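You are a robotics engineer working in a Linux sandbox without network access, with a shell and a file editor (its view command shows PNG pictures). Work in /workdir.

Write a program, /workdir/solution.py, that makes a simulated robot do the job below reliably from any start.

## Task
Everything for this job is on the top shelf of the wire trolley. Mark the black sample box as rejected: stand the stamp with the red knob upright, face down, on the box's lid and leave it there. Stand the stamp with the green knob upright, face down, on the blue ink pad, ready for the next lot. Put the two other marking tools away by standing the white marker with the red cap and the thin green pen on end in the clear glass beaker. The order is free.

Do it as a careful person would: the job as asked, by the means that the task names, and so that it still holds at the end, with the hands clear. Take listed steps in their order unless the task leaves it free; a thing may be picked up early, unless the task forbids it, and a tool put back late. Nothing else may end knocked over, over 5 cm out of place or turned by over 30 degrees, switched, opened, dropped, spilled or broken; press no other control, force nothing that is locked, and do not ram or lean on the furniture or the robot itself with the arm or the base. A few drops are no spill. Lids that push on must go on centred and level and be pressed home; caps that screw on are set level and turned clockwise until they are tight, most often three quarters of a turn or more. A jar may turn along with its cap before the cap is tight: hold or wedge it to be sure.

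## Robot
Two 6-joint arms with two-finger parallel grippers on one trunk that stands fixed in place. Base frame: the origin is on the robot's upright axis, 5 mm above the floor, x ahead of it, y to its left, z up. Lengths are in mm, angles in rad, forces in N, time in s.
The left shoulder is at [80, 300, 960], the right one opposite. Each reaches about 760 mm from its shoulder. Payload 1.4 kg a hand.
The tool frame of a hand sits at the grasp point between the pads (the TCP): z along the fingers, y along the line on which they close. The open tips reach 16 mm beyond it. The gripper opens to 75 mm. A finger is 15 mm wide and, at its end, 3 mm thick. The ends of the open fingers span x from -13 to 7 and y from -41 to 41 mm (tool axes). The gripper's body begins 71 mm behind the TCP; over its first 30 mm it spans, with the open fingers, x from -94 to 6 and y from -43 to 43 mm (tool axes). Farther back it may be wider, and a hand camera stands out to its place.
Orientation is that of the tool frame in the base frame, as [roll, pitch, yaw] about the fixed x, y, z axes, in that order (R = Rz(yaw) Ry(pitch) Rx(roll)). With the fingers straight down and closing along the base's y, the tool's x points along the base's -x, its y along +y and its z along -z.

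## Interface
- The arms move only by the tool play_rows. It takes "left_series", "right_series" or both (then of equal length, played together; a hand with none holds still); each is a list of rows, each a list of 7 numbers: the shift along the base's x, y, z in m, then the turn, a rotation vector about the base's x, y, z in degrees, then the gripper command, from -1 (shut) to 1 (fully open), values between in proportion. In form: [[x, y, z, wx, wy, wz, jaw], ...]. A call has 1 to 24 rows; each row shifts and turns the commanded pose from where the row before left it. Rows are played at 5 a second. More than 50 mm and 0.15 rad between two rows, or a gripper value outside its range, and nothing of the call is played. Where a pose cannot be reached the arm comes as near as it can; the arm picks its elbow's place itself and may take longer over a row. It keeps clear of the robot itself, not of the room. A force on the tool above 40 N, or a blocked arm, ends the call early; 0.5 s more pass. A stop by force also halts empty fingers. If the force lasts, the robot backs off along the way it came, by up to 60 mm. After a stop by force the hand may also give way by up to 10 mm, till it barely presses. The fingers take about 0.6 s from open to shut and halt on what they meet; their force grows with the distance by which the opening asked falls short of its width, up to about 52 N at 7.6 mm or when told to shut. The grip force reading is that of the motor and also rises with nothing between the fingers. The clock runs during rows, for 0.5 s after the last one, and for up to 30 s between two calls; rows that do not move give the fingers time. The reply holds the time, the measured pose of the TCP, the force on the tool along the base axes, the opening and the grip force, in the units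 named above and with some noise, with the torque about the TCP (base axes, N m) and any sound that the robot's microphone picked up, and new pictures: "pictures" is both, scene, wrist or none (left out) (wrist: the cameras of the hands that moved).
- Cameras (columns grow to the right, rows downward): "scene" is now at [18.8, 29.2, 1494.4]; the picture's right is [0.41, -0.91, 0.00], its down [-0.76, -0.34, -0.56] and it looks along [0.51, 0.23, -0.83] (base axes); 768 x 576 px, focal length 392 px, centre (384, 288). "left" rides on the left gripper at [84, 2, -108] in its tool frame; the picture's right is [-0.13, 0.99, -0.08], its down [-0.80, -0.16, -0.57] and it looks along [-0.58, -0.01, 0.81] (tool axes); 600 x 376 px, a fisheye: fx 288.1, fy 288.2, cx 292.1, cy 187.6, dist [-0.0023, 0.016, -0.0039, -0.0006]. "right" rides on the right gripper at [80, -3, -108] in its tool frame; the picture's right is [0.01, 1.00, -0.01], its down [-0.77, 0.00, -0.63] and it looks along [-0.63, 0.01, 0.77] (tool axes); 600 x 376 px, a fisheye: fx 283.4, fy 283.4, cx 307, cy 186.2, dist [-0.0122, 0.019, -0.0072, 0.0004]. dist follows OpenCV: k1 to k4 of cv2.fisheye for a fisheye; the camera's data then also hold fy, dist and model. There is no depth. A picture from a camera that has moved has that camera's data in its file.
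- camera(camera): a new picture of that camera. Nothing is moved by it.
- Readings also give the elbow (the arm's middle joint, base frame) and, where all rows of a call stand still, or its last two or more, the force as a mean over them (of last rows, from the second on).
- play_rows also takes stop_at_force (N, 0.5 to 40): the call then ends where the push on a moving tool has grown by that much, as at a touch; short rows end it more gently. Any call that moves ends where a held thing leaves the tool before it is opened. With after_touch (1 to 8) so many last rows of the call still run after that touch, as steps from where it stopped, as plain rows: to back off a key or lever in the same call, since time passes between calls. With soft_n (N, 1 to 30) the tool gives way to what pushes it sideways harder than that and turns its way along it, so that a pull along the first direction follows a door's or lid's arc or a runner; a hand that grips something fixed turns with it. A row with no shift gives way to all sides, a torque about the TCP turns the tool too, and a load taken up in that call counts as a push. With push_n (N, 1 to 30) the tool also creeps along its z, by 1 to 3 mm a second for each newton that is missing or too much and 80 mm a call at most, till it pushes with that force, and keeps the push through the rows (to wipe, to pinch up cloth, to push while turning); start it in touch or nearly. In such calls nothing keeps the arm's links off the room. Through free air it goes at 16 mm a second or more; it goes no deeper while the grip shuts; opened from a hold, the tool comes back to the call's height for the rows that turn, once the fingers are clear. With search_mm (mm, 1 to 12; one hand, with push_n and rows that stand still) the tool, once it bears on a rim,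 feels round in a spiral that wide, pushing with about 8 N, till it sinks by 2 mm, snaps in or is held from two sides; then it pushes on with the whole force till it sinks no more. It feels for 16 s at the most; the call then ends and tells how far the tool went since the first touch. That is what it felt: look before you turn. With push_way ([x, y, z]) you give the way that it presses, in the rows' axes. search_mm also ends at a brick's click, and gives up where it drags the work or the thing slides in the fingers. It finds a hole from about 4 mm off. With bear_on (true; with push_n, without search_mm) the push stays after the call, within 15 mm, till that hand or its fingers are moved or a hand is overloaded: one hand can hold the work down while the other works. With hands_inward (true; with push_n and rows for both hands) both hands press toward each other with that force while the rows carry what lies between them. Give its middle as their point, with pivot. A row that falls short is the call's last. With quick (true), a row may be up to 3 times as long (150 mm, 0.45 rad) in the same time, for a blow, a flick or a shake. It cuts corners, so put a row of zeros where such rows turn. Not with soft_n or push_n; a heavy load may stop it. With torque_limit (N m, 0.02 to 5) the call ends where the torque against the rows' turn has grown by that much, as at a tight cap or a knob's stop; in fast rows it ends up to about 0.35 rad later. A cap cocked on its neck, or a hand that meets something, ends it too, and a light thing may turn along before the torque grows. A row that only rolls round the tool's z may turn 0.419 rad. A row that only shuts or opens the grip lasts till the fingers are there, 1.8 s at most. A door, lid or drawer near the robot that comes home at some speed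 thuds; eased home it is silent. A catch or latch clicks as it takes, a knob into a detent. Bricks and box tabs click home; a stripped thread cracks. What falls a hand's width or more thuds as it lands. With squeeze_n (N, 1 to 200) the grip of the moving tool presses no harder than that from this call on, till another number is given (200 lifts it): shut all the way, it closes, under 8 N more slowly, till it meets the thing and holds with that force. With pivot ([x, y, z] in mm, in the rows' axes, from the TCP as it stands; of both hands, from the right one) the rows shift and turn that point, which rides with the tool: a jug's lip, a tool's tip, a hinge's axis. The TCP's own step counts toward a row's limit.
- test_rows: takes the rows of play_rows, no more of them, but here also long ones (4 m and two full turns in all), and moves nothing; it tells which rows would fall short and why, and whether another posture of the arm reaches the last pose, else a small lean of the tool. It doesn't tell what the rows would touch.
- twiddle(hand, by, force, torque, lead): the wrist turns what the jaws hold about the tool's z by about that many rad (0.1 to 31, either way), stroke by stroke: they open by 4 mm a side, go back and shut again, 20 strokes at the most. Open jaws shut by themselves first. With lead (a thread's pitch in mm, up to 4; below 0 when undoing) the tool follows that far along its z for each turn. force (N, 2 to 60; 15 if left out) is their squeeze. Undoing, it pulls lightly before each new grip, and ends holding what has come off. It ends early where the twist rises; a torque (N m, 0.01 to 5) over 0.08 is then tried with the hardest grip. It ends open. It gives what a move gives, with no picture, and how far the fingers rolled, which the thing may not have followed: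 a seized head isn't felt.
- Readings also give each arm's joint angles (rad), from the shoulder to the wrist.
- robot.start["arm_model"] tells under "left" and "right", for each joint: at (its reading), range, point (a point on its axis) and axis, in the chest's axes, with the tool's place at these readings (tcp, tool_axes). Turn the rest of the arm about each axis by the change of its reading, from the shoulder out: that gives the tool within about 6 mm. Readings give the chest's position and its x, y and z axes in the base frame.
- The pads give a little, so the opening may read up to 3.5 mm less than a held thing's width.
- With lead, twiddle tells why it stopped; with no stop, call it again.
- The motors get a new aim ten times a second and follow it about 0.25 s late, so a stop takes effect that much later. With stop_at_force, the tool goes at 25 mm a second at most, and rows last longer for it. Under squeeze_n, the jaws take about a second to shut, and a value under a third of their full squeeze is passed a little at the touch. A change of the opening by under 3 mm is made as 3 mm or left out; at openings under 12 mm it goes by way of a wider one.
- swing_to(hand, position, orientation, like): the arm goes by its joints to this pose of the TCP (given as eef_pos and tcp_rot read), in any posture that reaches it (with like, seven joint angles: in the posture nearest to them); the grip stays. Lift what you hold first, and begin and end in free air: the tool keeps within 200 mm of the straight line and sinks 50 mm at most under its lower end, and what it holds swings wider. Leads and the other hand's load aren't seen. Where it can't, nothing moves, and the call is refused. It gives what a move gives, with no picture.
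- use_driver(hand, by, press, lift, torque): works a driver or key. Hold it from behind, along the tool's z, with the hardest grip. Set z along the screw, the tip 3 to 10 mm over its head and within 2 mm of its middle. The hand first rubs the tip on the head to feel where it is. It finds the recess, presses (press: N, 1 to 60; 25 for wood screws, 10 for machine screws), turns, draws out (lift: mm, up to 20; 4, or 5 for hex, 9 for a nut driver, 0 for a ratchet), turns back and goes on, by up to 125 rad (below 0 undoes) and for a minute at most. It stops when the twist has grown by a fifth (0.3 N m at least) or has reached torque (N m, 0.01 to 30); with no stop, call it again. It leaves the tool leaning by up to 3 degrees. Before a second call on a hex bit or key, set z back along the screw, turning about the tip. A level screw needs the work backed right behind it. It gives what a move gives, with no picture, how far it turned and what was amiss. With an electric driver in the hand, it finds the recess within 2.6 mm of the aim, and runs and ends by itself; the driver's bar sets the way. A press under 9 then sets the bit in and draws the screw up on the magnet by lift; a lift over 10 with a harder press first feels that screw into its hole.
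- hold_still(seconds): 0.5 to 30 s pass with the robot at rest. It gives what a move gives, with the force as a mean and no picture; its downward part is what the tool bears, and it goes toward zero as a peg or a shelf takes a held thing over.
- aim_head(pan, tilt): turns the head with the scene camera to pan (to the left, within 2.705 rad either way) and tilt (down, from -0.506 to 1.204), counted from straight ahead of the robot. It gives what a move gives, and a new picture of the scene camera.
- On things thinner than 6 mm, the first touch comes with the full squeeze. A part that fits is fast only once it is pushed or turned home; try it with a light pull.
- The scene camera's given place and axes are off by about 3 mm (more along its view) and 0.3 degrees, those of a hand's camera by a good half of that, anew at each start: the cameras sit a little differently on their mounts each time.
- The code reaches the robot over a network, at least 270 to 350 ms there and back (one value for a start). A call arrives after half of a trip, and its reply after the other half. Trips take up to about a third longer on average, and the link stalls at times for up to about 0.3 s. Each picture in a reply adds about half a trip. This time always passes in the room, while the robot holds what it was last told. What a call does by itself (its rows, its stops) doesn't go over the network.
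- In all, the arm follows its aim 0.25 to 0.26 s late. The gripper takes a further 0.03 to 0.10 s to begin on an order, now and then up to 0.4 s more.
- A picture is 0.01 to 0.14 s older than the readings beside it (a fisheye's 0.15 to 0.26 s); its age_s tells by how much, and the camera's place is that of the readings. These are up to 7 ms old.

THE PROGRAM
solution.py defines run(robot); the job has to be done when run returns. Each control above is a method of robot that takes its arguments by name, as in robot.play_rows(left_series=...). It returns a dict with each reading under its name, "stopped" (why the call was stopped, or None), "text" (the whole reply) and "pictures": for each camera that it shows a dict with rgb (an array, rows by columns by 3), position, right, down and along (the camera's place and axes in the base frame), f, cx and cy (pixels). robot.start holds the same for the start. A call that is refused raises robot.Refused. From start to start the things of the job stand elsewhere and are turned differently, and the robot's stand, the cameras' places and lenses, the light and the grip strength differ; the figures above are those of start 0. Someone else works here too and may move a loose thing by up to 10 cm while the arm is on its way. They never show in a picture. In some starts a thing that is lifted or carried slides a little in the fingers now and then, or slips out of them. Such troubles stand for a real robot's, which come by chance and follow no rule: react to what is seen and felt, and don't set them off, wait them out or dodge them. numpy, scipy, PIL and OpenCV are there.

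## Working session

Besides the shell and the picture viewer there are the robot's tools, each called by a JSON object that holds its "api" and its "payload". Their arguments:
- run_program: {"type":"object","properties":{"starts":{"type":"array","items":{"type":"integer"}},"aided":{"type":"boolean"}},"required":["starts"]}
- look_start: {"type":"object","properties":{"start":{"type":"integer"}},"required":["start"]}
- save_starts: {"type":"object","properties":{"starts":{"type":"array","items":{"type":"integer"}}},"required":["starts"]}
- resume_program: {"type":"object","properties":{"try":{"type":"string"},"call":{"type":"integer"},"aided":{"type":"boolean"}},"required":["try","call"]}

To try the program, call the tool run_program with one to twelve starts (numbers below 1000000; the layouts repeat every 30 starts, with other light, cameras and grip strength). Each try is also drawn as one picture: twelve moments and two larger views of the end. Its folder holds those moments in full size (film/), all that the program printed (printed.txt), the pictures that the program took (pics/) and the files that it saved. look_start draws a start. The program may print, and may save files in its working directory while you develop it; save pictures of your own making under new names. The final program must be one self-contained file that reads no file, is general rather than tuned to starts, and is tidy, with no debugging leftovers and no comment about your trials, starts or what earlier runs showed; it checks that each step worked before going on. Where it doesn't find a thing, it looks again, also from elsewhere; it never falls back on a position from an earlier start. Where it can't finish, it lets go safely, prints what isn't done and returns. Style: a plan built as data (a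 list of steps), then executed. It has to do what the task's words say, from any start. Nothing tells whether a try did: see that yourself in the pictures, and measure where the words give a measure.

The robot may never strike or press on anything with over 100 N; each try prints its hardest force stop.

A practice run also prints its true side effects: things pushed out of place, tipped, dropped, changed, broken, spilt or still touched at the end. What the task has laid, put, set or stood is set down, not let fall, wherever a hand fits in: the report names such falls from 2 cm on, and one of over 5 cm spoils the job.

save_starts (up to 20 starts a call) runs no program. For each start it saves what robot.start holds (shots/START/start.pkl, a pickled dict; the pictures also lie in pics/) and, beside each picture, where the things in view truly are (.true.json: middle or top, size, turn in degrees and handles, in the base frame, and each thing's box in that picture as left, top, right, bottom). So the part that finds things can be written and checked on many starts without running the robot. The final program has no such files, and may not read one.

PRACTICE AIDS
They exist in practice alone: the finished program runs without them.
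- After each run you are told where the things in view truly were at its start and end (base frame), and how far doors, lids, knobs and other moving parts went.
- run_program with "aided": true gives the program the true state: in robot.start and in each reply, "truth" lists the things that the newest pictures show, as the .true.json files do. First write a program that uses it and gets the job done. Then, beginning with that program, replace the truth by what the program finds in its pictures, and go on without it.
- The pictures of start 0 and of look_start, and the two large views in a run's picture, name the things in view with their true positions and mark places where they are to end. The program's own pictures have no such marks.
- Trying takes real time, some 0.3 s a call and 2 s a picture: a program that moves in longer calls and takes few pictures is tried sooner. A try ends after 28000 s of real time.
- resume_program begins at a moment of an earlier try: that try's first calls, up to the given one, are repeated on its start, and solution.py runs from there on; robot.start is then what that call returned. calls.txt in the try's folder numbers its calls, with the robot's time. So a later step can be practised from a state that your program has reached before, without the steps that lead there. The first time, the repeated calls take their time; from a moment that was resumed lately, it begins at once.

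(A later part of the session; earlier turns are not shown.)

```bash
cd /workdir && cat src/a_base.py src/b_shapes.py src/e_arm.py
```

```text
"""Stand two stamps on the sample box and the ink pad, and two pens in the beaker.

The head camera maps the trolley's top shelf. Each picture of a hand's camera is fitted to
that map, which tells where the hand truly is and whether a thing has moved. Grasps are chosen
by a search over reach and clearance. Lengths are in mm; poses are 4 x 4 matrices.
"""
from dataclasses import dataclass, field, replace
from itertools import product
from operator import itemgetter

import cv2
import numpy as np
from scipy import ndimage
from scipy.linalg import block_diag
from scipy.spatial import ConvexHull
from scipy.spatial.transform import Rotation

UP = np.array([0.0, 0.0, 1.0])
DEG = np.pi / 180


# ---------------------------------------------------------------- poses

def shift(x=0.0, y=0.0, z=0.0):
    x, y, z = np.broadcast_arrays(x, y, z)
    pose = np.tile(np.eye(4), x.shape + (1, 1))
    pose[..., :3, 3] = np.stack([x, y, z], -1)
    return pose


def turn(axis, degrees):
    angle = np.asarray(degrees, float) * DEG
    i, j = {"x": (1, 2), "y": (2, 0), "z": (0, 1)}[axis]
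    pose = np.tile(np.eye(4), angle.shape + (1, 1))
    pose[..., i, i] = pose[..., j, j] = np.cos(angle)
    pose[..., j, i] = np.sin(angle)
    pose[..., i, j] = -np.sin(angle)
    return pose


def make_pose(axes, position):
    pose = np.eye(4)
    pose[:3, :3], pose[:3, 3] = axes, position
    return pose


def place(pose, points):
    """Points given in a pose's frame, in the frame that the pose is given in."""
    return points @ np.swapaxes(pose[..., :3, :3], -1, -2) + pose[..., None, :3, 3]


def place_balls(pose, balls):
    """The same for rows of x, y, z and radius."""
    centres = place(pose, balls[:, :3])
    return np.concatenate([centres, np.broadcast_to(balls[:, 3:], centres.shape[:-1] + (1,))], -1)


def lattice(a, b, across, c, d, along):
    """Rows that run from the line between a and b to the line between c and d."""
    return np.linspace(np.linspace(a, b, across), np.linspace(c, d, across), along).reshape(-1, len(a))


def nudged(pose, step):
    """The pose after a shift and a turn about its own origin, both along the base's axes."""
    return make_pose(Rotation.from_rotvec(step[3:6]).as_matrix() @ pose[:3, :3], pose[:3, 3] + step[:3])


def step_between(start, end):
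    """The step that nudges start into end."""
    spin = Rotation.from_matrix(end[:3, :3] @ start[:3, :3].T).as_rotvec()
    return np.r_[end[:3, 3] - start[:3, 3], spin]


def length(vectors):
    return np.linalg.norm(vectors, axis=-1)


def unit(vectors):
    return vectors / (length(vectors)[..., None] + 1e-12)


def heading(vector):
    return np.arctan2(vector[..., 1], vector[..., 0]) / DEG


def ramp(values, low, high):
    return np.clip((values - low) / (high - low), 0, 1)


def combinations(*ranges):
    return np.array(list(product(*ranges)), float).T


inverse = np.linalg.inv
first = itemgetter(0)


# ---------------------------------------------------------------- shapes of the things

def hull(corners):
    """The planes of the faces of the convex hull."""
    return np.unique(ConvexHull(corners).equations.round(5), axis=0)


def hull_of_balls(balls):
    ways = unit(combinations(*[(-1, 0, 1)] * 3).T)
    return hull((balls[:, None, :3] + ways * (balls[:, None, 3:] + 1.5)).reshape(-1, 3))


class Part:
    """A convex piece of a thing. Its outline is looked for in the colour map of that name."""

    def __init__(self, colour, corners):
        self.colour, self.corners = colour, np.array(corners, float)
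        self.faces = hull(self.corners)


def slab(colour, x, y, z, chamfer=0.0):
    rim = [(a - np.sign(a) * u, b - np.sign(b) * (chamfer - u)) for a, b, u in product(x, y, {0.0, chamfer})]
    return Part(colour, [(a, b, c) for (a, b), c in product(rim, z)])


def turned(colour, *rings):
    """A round part about the z axis, from (height, radius) pairs."""
    angles = np.arange(20) * np.pi / 10
    return Part(colour, [(r * np.cos(a), r * np.sin(a), z) for z, r in rings for a in angles])


@dataclass
class Prism:
    """The room that a piece takes up: a rectangle with rounded corners between two heights."""
    half_x: float
    half_y: float
    corner: float
    bottom: float
    top: float
    hollow: bool = False

    def distance(self, points):
        x = np.abs(points[..., 0]) - self.half_x + self.corner
        y = np.abs(points[..., 1]) - self.half_y + self.corner
        beside = np.hypot(x.clip(0), y.clip(0)) + np.maximum(x, y).clip(None, 0) - self.corner
        if self.hollow:
            beside = np.abs(beside + 1.5) - 1.5
        beyond = np.maximum(points[..., 2] - self.top, self.bottom - points[..., 2])
        return np.hypot(beside.clip(0), beyond.clip(0)) + np.maximum(beside, beyond).clip(None, 0)


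@dataclass(eq=False)
class Shape:
    """A thing as it stands: the origin is the middle of its foot and z is its upright axis."""
    parts: list          # the colour of the first one shows where to search
    bulk: list
    rests: tuple = (np.eye(4),)    # the ways in which it can rest on a level surface
    grips: tuple = ()    # heights at which it can be held, the highest first
    width: float = 0     # its width there
    slender: bool = False
    size_doubt: float = 0

    @property
    def height(self):
        return self.bulk[-1].top


def stamp_shape(colour):
    return Shape([turned(colour, (41, 6), (63, 14.8), (74, 8)), turned(colour, (18, 6), (41, 6)),
                  slab("wood", (-30, 30), (-15.7, 15.7), (4.5, 18.2), 2.5)],
                 [Prism(30, 16, 3, 0, 18), Prism(15, 15, 15, 18, 74)],
                 rests=(np.eye(4), shift(z=16) @ turn("x", 90), shift(z=34) @ turn("y", 108)),
                 grips=(63,), width=29)


MARKER = Shape([turned("red", (89, 9), (135, 8.5)), turned("white", (8, 8.2), (87, 8.2)),
                turned("red", (0, 8), (8, 8))], [Prism(9, 9, 9, 0, 135)],
               rests=(shift(z=9) @ turn("y", 90),), grips=(119, 110, 85, 67, 50), width=18, slender=True)
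PEN = Shape([turned("green", (10, 4.8), (94, 4.8)), turned("black", (94.5, 4.9), (125, 4.4))],
            [Prism(5, 5, 5, 0, 142)], rests=(shift(z=5) @ turn("y", 90),),
            grips=(116, 90, 70, 50), width=10, slender=True)
PAD = Shape([slab("blue", (-49, 49), (-31, 31), (13.8, 14)), slab(None, (-55, 55), (-37, 37), (0, 13))],
            [Prism(55, 37, 3, 0, 14)])
BOX = Shape([slab("red", (-56.5, 56.5), (24.7, 51), (54.8, 55.2)), slab("black", (-56, 56), (-80, 80), (0, 55)),
             slab("white", (-38, 38), (-51, -18.4), (54.8, 55.2)), slab("wood", (-38, 38), (-18.4, -8), (54.8, 55.2))],
            [Prism(56, 80, 2, 0, 55)], size_doubt=0.03)
RIM_RADIUS, RIM_HEIGHT, BEAKER_FLOOR = 34.5, 94.0, 3.0
RIM = turned(None, (RIM_HEIGHT - 1, RIM_RADIUS), (RIM_HEIGHT + 1, RIM_RADIUS))
BEAKER = Shape([], [Prism(35.5, 35.5, 35.5, 0, 95, hollow=True)])
MOULD = Shape([turned("pink", (0, 21), (26, 21))], [Prism(21, 21, 21, 0, 26)])
SHELF_HALF = np.array([199.0, 383.0])
SHELF = Shape([], [Prism(*SHELF_HALF, 1, -600, 0)])
HOOP = Shape([], [Prism(SHELF_HALF[0] + 20, 22, 1, 0, 215)])
BACK_WALL = Shape([], [Prism(200, 900, 1, -600, 1200)])
ROBOT_STAND = Shape([], [Prism(163, 455, 1, 815, 895)])
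SHAPES = {"sample box": BOX, "ink pad": PAD, "red stamp": stamp_shape("red"), "green stamp": stamp_shape("green"),
          "beaker": BEAKER, "marker": MARKER, "pen": PEN, "resin mould": MOULD}


@dataclass(eq=False)
class Thing:
    name: str
    shape: Shape
    pose: np.ndarray = None
    stretch: np.ndarray = field(default_factory=lambda: np.ones(3))
    sure: bool = False    # whether it was there when its place was last in view

    @property
    def position(self):
        return self.pose[:3, 3]

    @property
    def axis(self):
        return self.pose[:3, 2]

    @property
    def middle(self):
        return self.position + self.axis * self.shape.height / 2

    @property
    def on_end(self):
        return self.shape.slender and self.axis[2] > 0.5

    @property
    def top(self):
        """The pose of the middle of its upper face."""
        return self.pose @ shift(z=self.shape.height * self.stretch[2])

    def sized(self):
        return self.pose @ np.diag([*self.stretch, 1])

    def hulls(self):
        return [part.faces @ inverse(self.sized()) for part in self.shape.parts]

    def distance(self, points):
        local = place(inverse(self.sized()), points)
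        return np.min([prism.distance(local) for prism in self.shape.bulk], 0)

    def inset(self, points):
        """How far inside its footprint the points lie."""
        prism = self.shape.bulk[0]
        local = place(inverse(self.sized()), points)
        return np.min([prism.half_x, prism.half_y] - np.abs(local[..., :2]), -1)

    def balls(self):
        """Rows of x, y, z and radius that fill a pen or a stamp, in its own frame."""
        radius = self.shape.width / 2
        if self.shape.slender:
            return np.array([(0, 0, z, radius) for z in np.linspace(radius, self.shape.height - radius, 12)])
        block = [(x, y, 9, 9) for x, y in product((-23, 0, 23), (-8, 8))]
        return np.array(block + [(0, 0, 32, 7), (0, 0, self.shape.height - radius, radius)], float)

    def freedom(self, shifts, turns, axes=np.eye(3), about=None):
        """Covariance of its pose and size, from spreads (mm, degrees) along and about some axes."""
        lever = self.position - (self.middle if about is None else about)
        ways = block_diag(axes, axes, np.eye(3))
        ways[:3, 3:6] = np.cross(axes.T, lever).T
        ways = ways * np.r_[shifts, np.array(turns) * DEG, [self.shape.size_doubt] * 3]
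        return ways @ ways.T



# ---------------------------------------------------------------- the arms

class Setback(Exception):
    """Something did not go as planned."""


UPPER_ARM, FOREARM, WRIST, SHOULDER_OUT = 264.0, 252.2, 73.9, 20.0
CHAIN = ((shift(), "z"), (shift(x=SHOULDER_OUT), "y"), (shift(z=UPPER_ARM), "y"),
         (shift(z=FOREARM), "y"), (shift(z=WRIST), "x"), (shift(), "z"))
JOINT_RANGE = np.array([(-120, -80, 16, -74, -88, -118), (120, 111, 160, 101, 88, 118)])
TOOL = shift(43.6, 0, 166.7)
PALM = np.r_[lattice((-76, -30, -82, 21), (-12, -30, -82, 21), 3, (-76, 30, -82, 21), (-12, 30, -82, 21), 3),
             np.linspace((-44, 0, -120, 36), (-44, 0, -170, 38), 2)]
HAND_CAMERA = np.linspace((0, 0, -140, 14), (83, 0, -114, 26), 4)
WRIST_MOTORS = np.array([(0, 0, 0, 42), (0, 0, WRIST, 44), (-62, 0, WRIST, 40), (-40, 0, 25, 34)])
FULL_OPENING, CREEP_PER_ROW = 75.0, 3.2
SQUEEZE, TOUCH_FORCE = 40.0, 2.0


def finger_balls(opening, side):
    y = side * opening / 2
    return lattice((3.5, y + 1.5 * side, 13.5, 2.5), (-3.5, y + 1.5 * side, 13.5, 2.5), 3,
                   (-9, y + 15 * side, -58, 15), (-72, y + 15 * side, -64, 15), 6)


class Arm:
    """One arm. Its poses are where the hand truly is on the map, not where the motors read it."""

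    def __init__(self, robot, side):
        self.robot, self.side = robot, side
        hub, shoulder = np.add(robot.start["arm_model"][side]["point"][:2], robot.start["chest position"])
        self.base = shift(hub[0], hub[1], shoulder[2])
        self.parking = self.base @ shift(230, 70 * np.sign(hub[1]), 10) @ turn("y", 180)
        self.flaws = np.zeros(12)    # offsets of the joints, then a shift and a turn of the hand
        self.doubt = np.diag(np.r_[np.array([0.7, 0.7, 1, 2.5, 2.5, 2.5]) * DEG, [8] * 3, [0.7 * DEG] * 3] ** 2)
        self.load = self.hold = None    # the thing in the fingers, and its pose in the tool frame
        self.read(robot.start)
        self.opening, self.last_fix = self.gap, self.reading
        self.view = Picture(robot.start["pictures"][side])    # what the camera takes in, in the tool frame
        self.view.pose = self.mount = inverse(self.reading) @ self.view.pose
        self.view.screen_off([hull_of_balls(np.r_[finger_balls(60, -1), finger_balls(60, 1)]), hull_of_balls(PALM)])

    def read(self, reply):
        axes = Rotation.from_euler("xyz", reply[f"{self.side}_tcp_rot"]).as_matrix()
        self.reading = make_pose(axes, reply[f"{self.side}_eef_pos"])
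        self.gap = reply[f"{self.side}_finger_gap"]

    def links(self, joints):
        poses = [self.base]
        for i, (offset, axis) in enumerate(CHAIN):
            poses.append(poses[-1] @ offset @ turn(axis, joints[..., i]))
        return poses[1:] + [poses[-1] @ TOOL]

    def joints_for(self, poses):
        """Joint angles in degrees. Where a pose is too far away the elbow comes out straight."""
        hand = inverse(self.base) @ poses @ inverse(TOOL)
        swing = heading(hand[..., :3, 3])
        hand = np.moveaxis(turn("z", -swing) @ hand, (-2, -1), (0, 1))
        pitch = np.arctan2(hand[0, 2], hand[2, 2]) % (2 * np.pi)
        out, up = hand[0, 3] - SHOULDER_OUT - WRIST * np.sin(pitch), hand[2, 3] - WRIST * np.cos(pitch)
        bend = (out ** 2 + up ** 2 - UPPER_ARM ** 2 - FOREARM ** 2) / (2 * UPPER_ARM * FOREARM)
        elbow = np.arccos(np.clip(bend, -1, 1))
        shoulder = np.arctan2(out, up) - np.arctan2(FOREARM * np.sin(elbow), UPPER_ARM + FOREARM * np.cos(elbow))
        sideways, roll = -np.arcsin(np.clip(hand[1, 2], -1, 1)), np.arctan2(hand[1, 0], hand[1, 1])
        return np.stack([swing * DEG, shoulder, elbow, pitch - shoulder - elbow, sideways, roll], -1) / DEG

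    @staticmethod
    def leeway(joints):
        """Degrees left to the nearest end of a joint's range."""
        return np.minimum(joints - JOINT_RANGE[0], JOINT_RANGE[1] - joints).min(-1)

    def balls(self, joints, opening):
        """Groups of balls that fill the two fingers, palm, camera, wrist, forearm and upper arm."""
        _, upper_arm, forearm, wrist, _, _, tool = self.links(joints)
        groups = [(tool, finger_balls(opening, -1)), (tool, finger_balls(opening, 1)), (tool, PALM),
                  (tool, HAND_CAMERA), (wrist, WRIST_MOTORS),
                  (forearm, np.linspace((-35, 0, 10, 65), (0, 0, FOREARM, 42), 5)),
                  (upper_arm, np.linspace((0, 0, 0, 55), (0, 0, UPPER_ARM, 55), 2))]
        return [place_balls(pose, balls) for pose, balls in groups]

    def body(self, joints, opening):
        """The balls of all that can come near the work."""
        return np.concatenate(self.balls(joints, opening)[:-1], -2)

    def effects(self, pose):
        """The step of the hand that each of the flaws makes at that pose."""
        links = self.links(self.joints_for(pose))
        axes = np.array([link[:3, "xyz".index(axis)] for link, (_, axis) in zip(links, CHAIN)])
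        levers = np.array([pose[:3, 3] - link[:3, 3] for link in links[:6]])
        return np.c_[np.c_[np.cross(axes, levers), axes].T, np.eye(6)]

    @property
    def pose(self):
        return nudged(self.reading, self.effects(self.reading) @ self.flaws)

    def reading_for(self, pose):
        reading = pose
        for _ in range(2):
            reading = nudged(pose, -self.effects(reading) @ self.flaws)
        return reading

    def drift(self):
        """Adds the doubt that has come with moving. Returns the covariance of the hand's pose."""
        distance, angle = length(step_between(self.last_fix, self.reading).reshape(2, 3))
        spreads = [min(1.2 + 0.015 * distance + 5 * angle, 7), (0.3 + 0.002 * distance + angle) * DEG]
        self.doubt[6:, 6:] += np.diag(np.repeat(spreads, 3) ** 2)
        self.last_fix = self.reading
        effects = self.effects(self.reading)
        return effects @ self.doubt @ effects.T

    def learn(self, pose, covariance):
        """Takes over the pose of the hand, with its covariance, that was fitted to a picture."""
        effects = self.effects(self.reading)
        before = effects @ self.doubt @ effects.T
        gain = self.doubt @ effects.T @ inverse(before)
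        self.flaws = self.flaws + gain @ step_between(self.pose, pose)
        self.doubt = self.doubt - gain @ (before - covariance) @ gain.T

    def play(self, steps, **options):
        """Plays the steps as rows. Returns whether the arm was stopped on the way."""
        jaw = float(np.clip(2 * self.opening / FULL_OPENING - 1, -1, 1))
        rows = [[*(step[:3] / 1000).tolist(), *(step[3:] / DEG).tolist(), jaw] for step in steps]
        for i in range(0, len(rows), 24):
            reply = self.robot.play_rows(**{f"{self.side}_series": rows[i:i + 24]}, **options)
            self.read(reply)
            if self.load and self.gap < 3:
                lost, self.load = self.load, None
                raise Setback(f"the {lost.name} slipped out of the fingers")
            if reply["stopped"]:
                return True
        return False

    def follow(self, poses, stride=36, **options):
        steps, at = [], self.reading
        for number, reading in enumerate(map(self.reading_for, poses), 1):
            step = step_between(at, reading)
            rows = max(length(step[:3]) / stride, length(step[3:]) / 0.14)
            if rows > 0.5 or number == len(poses):
                steps, at = steps + [step / int(rows + 1)] * int(rows + 1), reading
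        return self.play(steps, **options)

    def settle(self, pose, tolerance):
        """Goes straight to a pose nearby, and makes up for what the soft joints leave undone."""
        start, asked = self.pose, np.zeros(6)
        for _ in range(5):
            step = step_between(self.pose, pose)
            step[2] *= not -1 < step[2] < 4
            if length(step[:3]) < tolerance and length(step[3:]) < 0.6 * tolerance * DEG:
                return
            asked += step
            self.follow([nudged(self.pose, step)], stride=15)
            undone = asked - step_between(start, self.pose)
            if length(undone[:3]) > 24:
                self.follow([nudged(self.pose, -undone)], stride=15)
                raise Setback("something holds the hand back")

    def creep(self, rows):
        """Goes down for some rows, pressing only lightly on what it meets. Returns whether the way was free."""
        before = self.pose[2, 3]
        self.play([np.zeros(6)] * rows, push_n=TOUCH_FORCE, push_way=[0, 0, -1])
        return before - self.pose[2, 3] > 0.3 * rows * CREEP_PER_ROW

    def sink(self, height):
        stalls = 0
        while stalls < 2 and self.pose[2, 3] > height + 4:
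            stalls += not self.creep(int(np.clip(round((self.pose[2, 3] - height) / CREEP_PER_ROW), 2, 24)))
        if self.pose[2, 3] > height + 12:
            raise Setback("something is in the hand's way")

    def touch_down(self, height, rows):
        """Sinks to where it should touch, then feels on, some rows at a time, until it is borne."""
        self.sink(height)
        while self.creep(rows):
            if self.pose[2, 3] < height - 18:
                raise Setback("nothing bears the hand")

    def set_fingers(self, opening):
        self.opening = opening
        self.play([np.zeros(6)] * 3, squeeze_n=SQUEEZE)
```

```bash
cd /workdir && cat src/f_scene.py src/g_plan.py
```

```text
# ---------------------------------------------------------------- the map

HEAD_TILT = 1.08
GONE, STILL_THERE, FOUND = 0.3, 0.5, 0.6    # agreement of a thing's outline with the pictures


class Scene:
    """Where the things are, kept up to date from the pictures."""

    def __init__(self, robot):
        self.robot = robot
        self.arms = [Arm(robot, side) for side in ("left", "right")]
        self.things = {name: Thing(name, shape) for name, shape in SHAPES.items()}
        self.shelf = Thing("shelf", SHELF)
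        self.fixtures = [Thing("robot's stand", ROBOT_STAND, np.eye(4))]

    def other(self, arm):
        return self.arms[arm is self.arms[0]]

    def resting(self, *but):
        but += tuple(arm.load for arm in self.arms)
        return [thing for thing in self.things.values() if thing.pose is not None and thing not in but]

    def supports(self, thing):
        """What the thing could rest on, from the highest down."""
        flat = [other for other in self.resting(thing) if other.shape in (BOX, PAD) and thing.shape.grips]
        return flat + [self.shelf]

    def support_of(self, thing):
        ends = np.array([thing.middle, thing.top[:3, 3]])
        return next((other for other in self.supports(thing) if other.inset(ends).mean() > 0), self.shelf)

    def clearance(self, balls, *but):
        """The least distance of each set of balls from the fixtures and the resting things."""
        obstacles = [thing for thing in self.fixtures + self.resting() if thing not in but]
        return np.min([(thing.distance(balls[..., :3]) - balls[..., 3]).min(-1) for thing in obstacles], 0)

    def screened(self, picture):
        for arm in self.arms:
            picture.screen_off(map(hull_of_balls, arm.balls(arm.joints_for(arm.pose), arm.gap)))
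        return picture

    def head_picture(self):
        return self.screened(Picture(self.robot.camera(camera="scene")["pictures"]["scene"]))

    def hand_picture(self, arm):
        """A picture of a hand's camera, fitted to the map. The arm learns its true pose from it."""
        picture = Picture(self.robot.camera(camera=arm.side)["pictures"][arm.side])
        arm.reading = picture.pose @ inverse(arm.mount)
        picture.pose = arm.pose @ arm.mount
        self.screened(picture)
        if arm.load:
            self.measure_hold(arm, picture)
            picture.screen_off(arm.load.hulls())
        trials = [replace(thing) for thing in self.resting() if thing.sure and thing.shape.parts]
        covariance = fit([picture], {trial: self.freedom(trial, 1.5) for trial in trials},
                         camera=(arm.pose[:3, 3], arm.drift()), rough=True)
        if any(self.match([picture], trial, trials) > STILL_THERE for trial in trials):
            arm.learn(picture.pose @ inverse(arm.mount), covariance)
        picture.pose = arm.pose @ arm.mount
        return picture

    def measure_hold(self, arm, picture):
        """Finds how the load sits in the fingers, where it may have slid and turned."""
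        load, hand = arm.load, arm.pose
        load.pose = hand @ arm.hold
        for slide, twist in ((2, 1.5), (6, 10)):
            trial = replace(load)
            freedom = trial.freedom((slide, 1.5, slide), (2, twist, 2), hand[:3, :3], hand[:3, 3])
            fit([picture], {trial: freedom}, rough=True)
            if self.match([picture], trial) > max(STILL_THERE, self.match([picture], load) + 0.1):
                load.pose, arm.hold = trial.pose, inverse(hand) @ trial.pose

    def sight_load(self, arm, pictures):
        """Corrects an arm's pose and its hold by where other cameras see its load."""
        trial, hand = replace(arm.load), arm.pose
        freedom = trial.freedom((8, 8, 8), (1, 4, 1), hand[:3, :3], hand[:3, 3])
        fit(pictures, {trial: freedom}, self.resting(), rough=True)
        if self.match(pictures, trial, self.resting()) > FOUND:
            arm.learn(make_pose(hand[:3, :3], (trial.pose @ inverse(arm.hold))[:3, 3]), arm.drift())
            arm.load.pose, arm.hold = trial.pose, inverse(arm.pose) @ trial.pose

    @staticmethod
    def freedom(thing, spread):
        if thing.on_end:
            return thing.freedom((spread, spread, 1), (1.5 * spread, 1.5 * spread, 0), thing.pose[:3, :3])
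        return thing.freedom((spread, spread, 0.1), (0, 0, 1.5 * spread))

    @staticmethod
    def scores(pictures, thing, others=(), least_share=0.15):
        """The agreement in each picture that has enough of the thing's place in view."""
        results = [agreement(picture, thing, others) for picture in pictures]
        return [score for score, share in results if share > least_share]

    def match(self, *args):
        return max(self.scores(*args), default=0)

    def region(self, thing, everywhere):
        if everywhere or thing.pose is None:
            return self.shelf.position, *(np.abs(self.shelf.pose[:2, :2]) @ SHELF_HALF)
        return np.r_[thing.middle[:2], self.shelf.position[2]], *[120 + 60 * thing.shape.slender] * 2

    def search(self, thing, pictures, everywhere):
        centre, half_x, half_y = self.region(thing, everywhere)
        others = [other for other in self.resting(thing) if other.sure]
        beaker = self.things["beaker"]
        results = []
        for picture in pictures:
            guesses = list(guesses_in(picture, thing, beaker)) if thing.shape.slender and beaker.sure else []
            for support in self.supports(thing):
                grid = floor_grid(centre, half_x + 20, half_y + 20, 3, support.top[2, 3])
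                allowed = support.inset(grid) > -12
                for other in others:
                    allowed &= other.distance(grid + 5 * UP) > -3
                guesses += guesses_on(picture, thing, grid, allowed)
            for _, pose in sorted(guesses, key=first, reverse=True)[:5]:
                trial = replace(thing, pose=pose)
                fit(pictures, {trial: self.freedom(trial, 4)}, others)
                scores = self.scores(pictures, trial, others, 0.3) or [0]
                results.append((0.7 * max(scores) + 0.3 * np.mean(scores) - self.oddness(trial, thing), trial))
        score, found = max(results, key=first, default=(0, None))
        if score > FOUND:
            thing.pose, thing.stretch, thing.sure = found.pose, found.stretch, True
        return score > FOUND

    def oddness(self, trial, thing):
        """How much more a picture has to show to have a thing fallen over, or lying across the beaker."""
        beaker = self.things["beaker"]
        if trial.axis[2] > 0.5:
            return 0
        crossing = beaker.sure and beaker.distance(place(trial.pose, trial.balls()[:, :3])).min() < 2
        fallen = not thing.shape.slender if thing.pose is None else thing.axis[2] > 0.5
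        return 0.12 * fallen + 0.2 * crossing

    def track(self, thing, pictures, everywhere):
        """Follows a thing if it has moved. Returns whether the pictures show it."""
        if thing.shape is BEAKER:
            return self.track_beaker(thing, pictures, everywhere)
        if thing.sure:
            trial, others = replace(thing), self.resting(thing)
            fit(pictures, {trial: self.freedom(trial, 2)}, others)
            scores = self.scores(pictures, trial, others)
            if not scores:
                return False
            if max(scores) > STILL_THERE:
                thing.pose, thing.stretch = trial.pose, trial.stretch
                return True
            thing.sure = max(scores) > GONE or not self.scores(pictures, trial, others, 0.5)
        return self.search(thing, pictures, everywhere)

    def track_beaker(self, beaker, pictures, everywhere):
        sightings = [find_rim(picture, *self.region(beaker, everywhere), self.resting()) for picture in pictures]
        lead, foot = max(sightings, key=first)
        if beaker.sure:
            same = [(lead, foot) for lead, foot in sightings if lead > 0.02 and length(foot - beaker.position) < 9]
            if same:
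                beaker.pose = shift(*same[0][1])
                return True
            rim = place(beaker.pose, RIM.corners)
            beaker.sure = not any(picture.shows(rim, self.resting()).all()
                                  and unit(picture.pose[:3, 3] - rim[0])[2] > 0.7 for picture in pictures)
        if lead > 0.07:
            beaker.pose, beaker.sure = shift(*foot), True
        elif beaker.pose is None:
            beaker.pose = shift(*foot)
        return lead > 0.07

    def look(self, *arms, everywhere=False):
        """Looks with these hands' cameras and with the head. Returns the things that they show."""
        pictures = {arm: self.hand_picture(arm) for arm in arms}
        pictures["head"] = self.head_picture()
        for arm in self.arms:
            from_aside = [picture for source, picture in pictures.items() if source is not arm]
            if arm.load:
                arm.load.pose = arm.pose @ arm.hold
                if len(from_aside) > 1:
                    self.sight_load(arm, from_aside)
                for picture in from_aside:
                    picture.screen_off(arm.load.hulls())
        loose = [thing for thing in self.things.values() if all(thing is not arm.load for arm in self.arms)]
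        return [thing for thing in loose if self.track(thing, list(pictures.values()), everywhere)]

    def find_trolley(self):
        self.robot.aim_head(pan=0, tilt=HEAD_TILT)
        self.shelf.pose = frame = find_shelf([self.head_picture()], (470, 0, 585))
        self.shelf.sure = True
        self.fixtures += [self.shelf, Thing("back wall", BACK_WALL, frame @ shift(x=SHELF_HALF[0] + 250))]
        self.fixtures += [Thing("hoop", HOOP, frame @ shift(y=end * (SHELF_HALF[1] + 12))) for end in (-1, 1)]


# ---------------------------------------------------------------- choosing poses and paths

FINGER_ROOM = 24    # by how much the fingers open wider than a thing
DETOUR, OUT_OF_REACH = 1.5, 30.0    # costs of setting a thing down on the way, and of no way on from there
FINGERTIP = np.array([(-6.0, 0, 16), (6.0, 0, 16)])


def tightness(room, least, ample):
    """A cost that is nil with ample room, and infinite with less than the least."""
    return np.where(room > least, 2 * ramp(room, ample, least) ** 2, np.inf)


def cheapest(costs, count):
    order = np.argsort(costs)[:count]
    return order[np.isfinite(costs[order])]


def ball_gap(balls, others):
    return np.min([(length(balls[..., :3] - other[:3]) - balls[..., 3]).min(-1) - other[3] for other in others], 0)


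def strain(scene, arm, poses, thing, support):
    """The cost of having the hand round a thing at each pose; the fingertips may touch its support."""
    joints = arm.joints_for(poses)
    cost = tightness(arm.leeway(joints), 4, 20) + np.sum((joints[..., 4:] / (120, 170)) ** 2, -1)
    cost += 0.8 * (1 + poses[..., 2, 2]) + 8 * poses[..., 2, 1] ** 2
    reached = np.isfinite(cost)
    if reached.any():
        clear, yielding = [], [other for other in scene.resting() if other.on_end]
        for room, ignored in ((0, [thing]), (FINGER_ROOM, [thing, *yielding])):
            balls = arm.body(joints[reached], thing.shape.width + room)
            tips = balls[0, :, 3] < 8
            clear += [scene.clearance(balls[:, tips], support, *ignored), scene.clearance(balls[:, ~tips], *ignored)]
        cost[reached] += tightness(np.min(clear, 0), 3, 28)
    return cost


def holds_on(thing, floor, heights):
    """Poses in the tool frame in which a thing that rests at that floor height can be gripped."""
    if thing.axis[2] > 0.5:
        height, yaw, cant, tilt = combinations(heights, range(-120, 121, 12), (-12, 0, 12), range(0, 65, 4))
    else:
        height, yaw, cant, tilt = combinations(heights, heading(thing.axis) + [0, 180], [0], range(-30, 36, 5))
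    points = thing.position + height[:, None] * thing.axis
    hands = shift(*points.T) @ turn("z", yaw) @ turn("x", cant) @ turn("y", 180 - tilt) @ shift(3, 0, -2)
    hands = shift(z=(floor - place(hands, FINGERTIP)[..., 2].min(1)).clip(0)) @ hands
    return inverse(hands) @ thing.pose


@dataclass
class Goals:
    """Poses in which a thing may be set down, with the cost of each."""
    poses: np.ndarray
    costs: np.ndarray
    support: Thing
    landmark: Thing = None    # what has to be seen in its place first
    stops: tuple = (45, 12)   # heights above the goal at which the hand stops to look

    def best(self, count):
        chosen = cheapest(self.costs, count)
        return replace(self, poses=self.poses[chosen], costs=self.costs[chosen])

    def costs_with(self, scene, arm, thing, holds):
        """The costs with those of the hand added: a row for each hold."""
        return self.costs + strain(scene, arm, self.poses @ inverse(holds)[:, None], thing, self.support)


def best_grasp(scene, thing, goals):
    """The cost, the arm and the hold of the best way to bring a thing to one of the goals."""
    support = scene.support_of(thing)
    holds = holds_on(thing, support.top[2, 3], thing.shape.grips)
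    overhang = length((holds @ shift(z=thing.shape.height / 2))[:, :3, 3])
    options = [(np.inf, None, None)]
    for arm in scene.arms:
        costs = strain(scene, arm, thing.pose @ inverse(holds), thing, support) + overhang / 150
        chosen = cheapest(costs, 100)
        costs = costs[chosen] + goals.costs_with(scene, arm, thing, holds[chosen]).min(1, initial=np.inf)
        options += [(cost, arm, hold) for cost, hold in zip(costs, holds[chosen])]
    return min(options, key=first)


def free_spots(scene, thing, goals):
    """Free places on the shelf for a thing, the cheaper the better it can go on to the goals from there."""
    x, y, yaw = combinations(range(-160, 161, 32), range(-300, 301, 40), range(0, 360, 15))
    spots, costs = [], []
    for rest in thing.shape.rests[:2]:
        poses = scene.shelf.pose @ shift(x, y) @ turn("z", yaw) @ rest
        balls = place_balls(poses, thing.balls())
        cost = tightness(scene.clearance(balls, thing, scene.shelf), 12, 35)
        cost += tightness(scene.shelf.inset(balls[..., :3]).min(1), 22, 50)
        cost += length(balls[..., :3].mean(1) - thing.middle) / 250 + np.sin(yaw * DEG) ** 6
        poses, cost = poses[np.isfinite(cost)], cost[np.isfinite(cost)]
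        holds = holds_on(replace(thing, pose=rest), 0, thing.shape.grips[:1])
        holds = holds[::1 + len(holds) // 70]
        onward = np.full(len(poses), OUT_OF_REACH)
        for arm in scene.arms:
            last = goals.costs_with(scene, arm, thing, holds).min(1, initial=np.inf)
            for i in cheapest(last, 8):
                onward = np.minimum(onward, last[i] + strain(scene, arm, poses @ inverse(holds[i]), thing, scene.shelf))
        spots.append(poses), costs.append(cost + onward + DETOUR)
    return Goals(np.concatenate(spots), np.concatenate(costs), scene.shelf, stops=(25,)).best(200)


def viewpoint(scene, arm, foot, keep_from):
    """The cost and the pose from which a hand best sees what stands on a spot, clear of some balls.

    The more other things the picture takes in, the better it can be fitted to the map.
    """
    point = foot + UP * RIM_HEIGHT
    yaw, tilt, ahead, aside, distance = combinations(
        range(-100, 101, 20), range(-20, 31, 10), (14, 22, 30), range(-36, 37, 12), range(200, 501, 50))
    sight = turn("x", aside) @ turn("y", -ahead) @ shift(z=distance)
    hands = shift(*point) @ turn("z", yaw) @ turn("y", 180 - tilt) @ shift(*-(arm.mount + sight)[:, :3, 3].T)
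    eyes, joints = (hands @ arm.mount)[:, :3, 3], arm.joints_for(hands)

    def in_view(points):
        local = place(inverse(hands), np.reshape(points, (-1, 3)))
        return arm.view.shows(local.reshape(-1, 3)).reshape(local.shape[:2])

    landmarks = in_view([thing.middle for thing in scene.resting() if thing.sure and thing.shape.parts]).sum(1)
    costs = tightness(arm.leeway(joints), 4, 14) + distance / 250 + 6 * (1 - unit(eyes - point)[:, 2])
    costs += 5 / (1 + landmarks)
    costs += 8 * (1 - in_view(foot + combinations((-35, 35), (-35, 35), (50, 95, 150, 210)).T).mean(1))
    chosen = cheapest(costs, 2500)
    balls = arm.body(joints[chosen], arm.opening)
    cone = np.linspace(np.r_[point, 25] + 0 * chosen[:, None], np.c_[eyes[chosen], 0 * chosen], 10, axis=1)[:, 2:]
    costs = costs[chosen] + tightness(scene.clearance(balls), 30, 50) + tightness(ball_gap(balls, keep_from), 55, 85)
    costs += 2 * ramp(ball_gap(cone, keep_from), 10, -25)
    return min(zip(costs, hands[chosen]), key=first, default=(np.inf, None))


def route(scene, arm, goal):
    """Poses that lead the hand up, across and down to a goal, clear of everything."""
    start, other = arm.pose, scene.other(arm)
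    rise, fall = combinations(*[(0, 35, 70, 110, 160, 220)] * 2)
    up = arm.joints_for(shift(z=np.linspace(0, rise, 7, axis=1)) @ start)
    down = arm.joints_for(shift(z=np.linspace(fall, 0, 7, axis=1)) @ goal)
    paths = np.concatenate([up, np.linspace(up[:, -1], down[:, 0], 24, axis=1), down], 1)
    hands, balls = arm.links(paths)[-1], arm.body(paths, max(arm.gap, arm.opening))
    if arm.load:
        balls = np.concatenate([balls, place_balls(hands @ arm.hold, arm.load.balls())], -2)
    clear = np.minimum(scene.clearance(balls), ball_gap(balls, other.body(other.joints_for(other.pose), other.gap)) - 25)
    crossing = np.abs(paths[:, 7:-7] - paths[:, :1]).max(-1), np.abs(paths[:, 7:-7] - paths[:, -1:]).max(-1)
    wanted = np.minimum(clear[:, :1] + 2 * crossing[0], clear[:, -1:] + 2 * crossing[1]).clip(12, 32)
    costs = rise + fall + 30 * (wanted - clear[:, 7:-7]).clip(0).max(1)
    usable = clear.min(1) > min(8, *clear[0, [0, -1]] - 2)
    usable &= arm.leeway(paths).min(1) > min(0, arm.leeway(up[0, 0]) - 1)
    if not usable.any():
        raise Setback("the hand has no free way")
    return hands[np.argmin(np.where(usable, costs, np.inf))]


# ---------------------------------------------------------------- where things go

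@dataclass
class StandOn:
    """Stand a stamp face down on top of something."""
    thing: str
    target: str

    def __str__(self):
        return f"stand the {self.thing} on the {self.target}"

    def goals(self, scene):
        thing, target = scene.things[self.thing], scene.things[self.target]
        x, y, yaw = combinations((-10, 0, 10), (-24, -12, 0, 12, 24), range(0, 360, 10))
        poses = target.top @ shift(x, y) @ turn("z", yaw)
        balls = place_balls(poses, thing.balls())
        margin = (target.inset(balls[..., :3]) - balls[..., 3]).min(1)
        costs = np.hypot(x, y) / 25 + tightness(margin, 12, 22) + tightness(scene.clearance(balls, thing, target), 5, 20)
        return Goals(poses, costs, target, target).best(150)

    def done(self, scene):
        thing, target = scene.things[self.thing], scene.things[self.target]
        on_top = abs(thing.position[2] - target.top[2, 3]) < 6 and target.inset(thing.position)[0] > 20
        return thing.sure and target.sure and thing.axis[2] > 0.98 and on_top


@dataclass
class StandIn:
    """Stand a pen on end in the beaker."""
    thing: str
    target: str

    def __str__(self):
        return f"stand the {self.thing} in the {self.target}"

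    def goals(self, scene):
        thing, target = scene.things[self.thing], scene.things[self.target]
        offsets = range(-21, 22, 7)
        yaw, ahead, aside, lean, spin = combinations(range(-90, 91, 10), offsets, offsets, (2, 10, 14, 18), (-20, 0, 20))
        poses = target.pose @ turn("z", yaw) @ shift(ahead, aside, BEAKER_FLOOR + 1) @ turn("y", lean) @ turn("z", spin)
        way_in = place_balls(shift(z=np.arange(0, 130, 12)) @ poses[:, None], thing.balls()[:1])[:, :, 0]
        costs = tightness(scene.clearance(way_in, thing, scene.shelf), 2, 24) + np.abs(spin) / 100 + 0.6 * (lean < 8)
        costs += 0.5 * tightness(scene.clearance(place_balls(poses, thing.balls()), thing, scene.shelf), 1, 12)
        return Goals(poses, costs, scene.shelf, target, stops=(132, 65)).best(400)

    def done(self, scene):
        thing, target = scene.things[self.thing], scene.things[self.target]
        return thing.sure and target.sure and thing.axis[2] > 0.7 and length(thing.position - target.position) < 40


PLAN = [
    StandOn("red stamp", "sample box"),
    StandOn("green stamp", "ink pad"),
    StandIn("marker", "beaker"),
    StandIn("pen", "beaker"),
]
```

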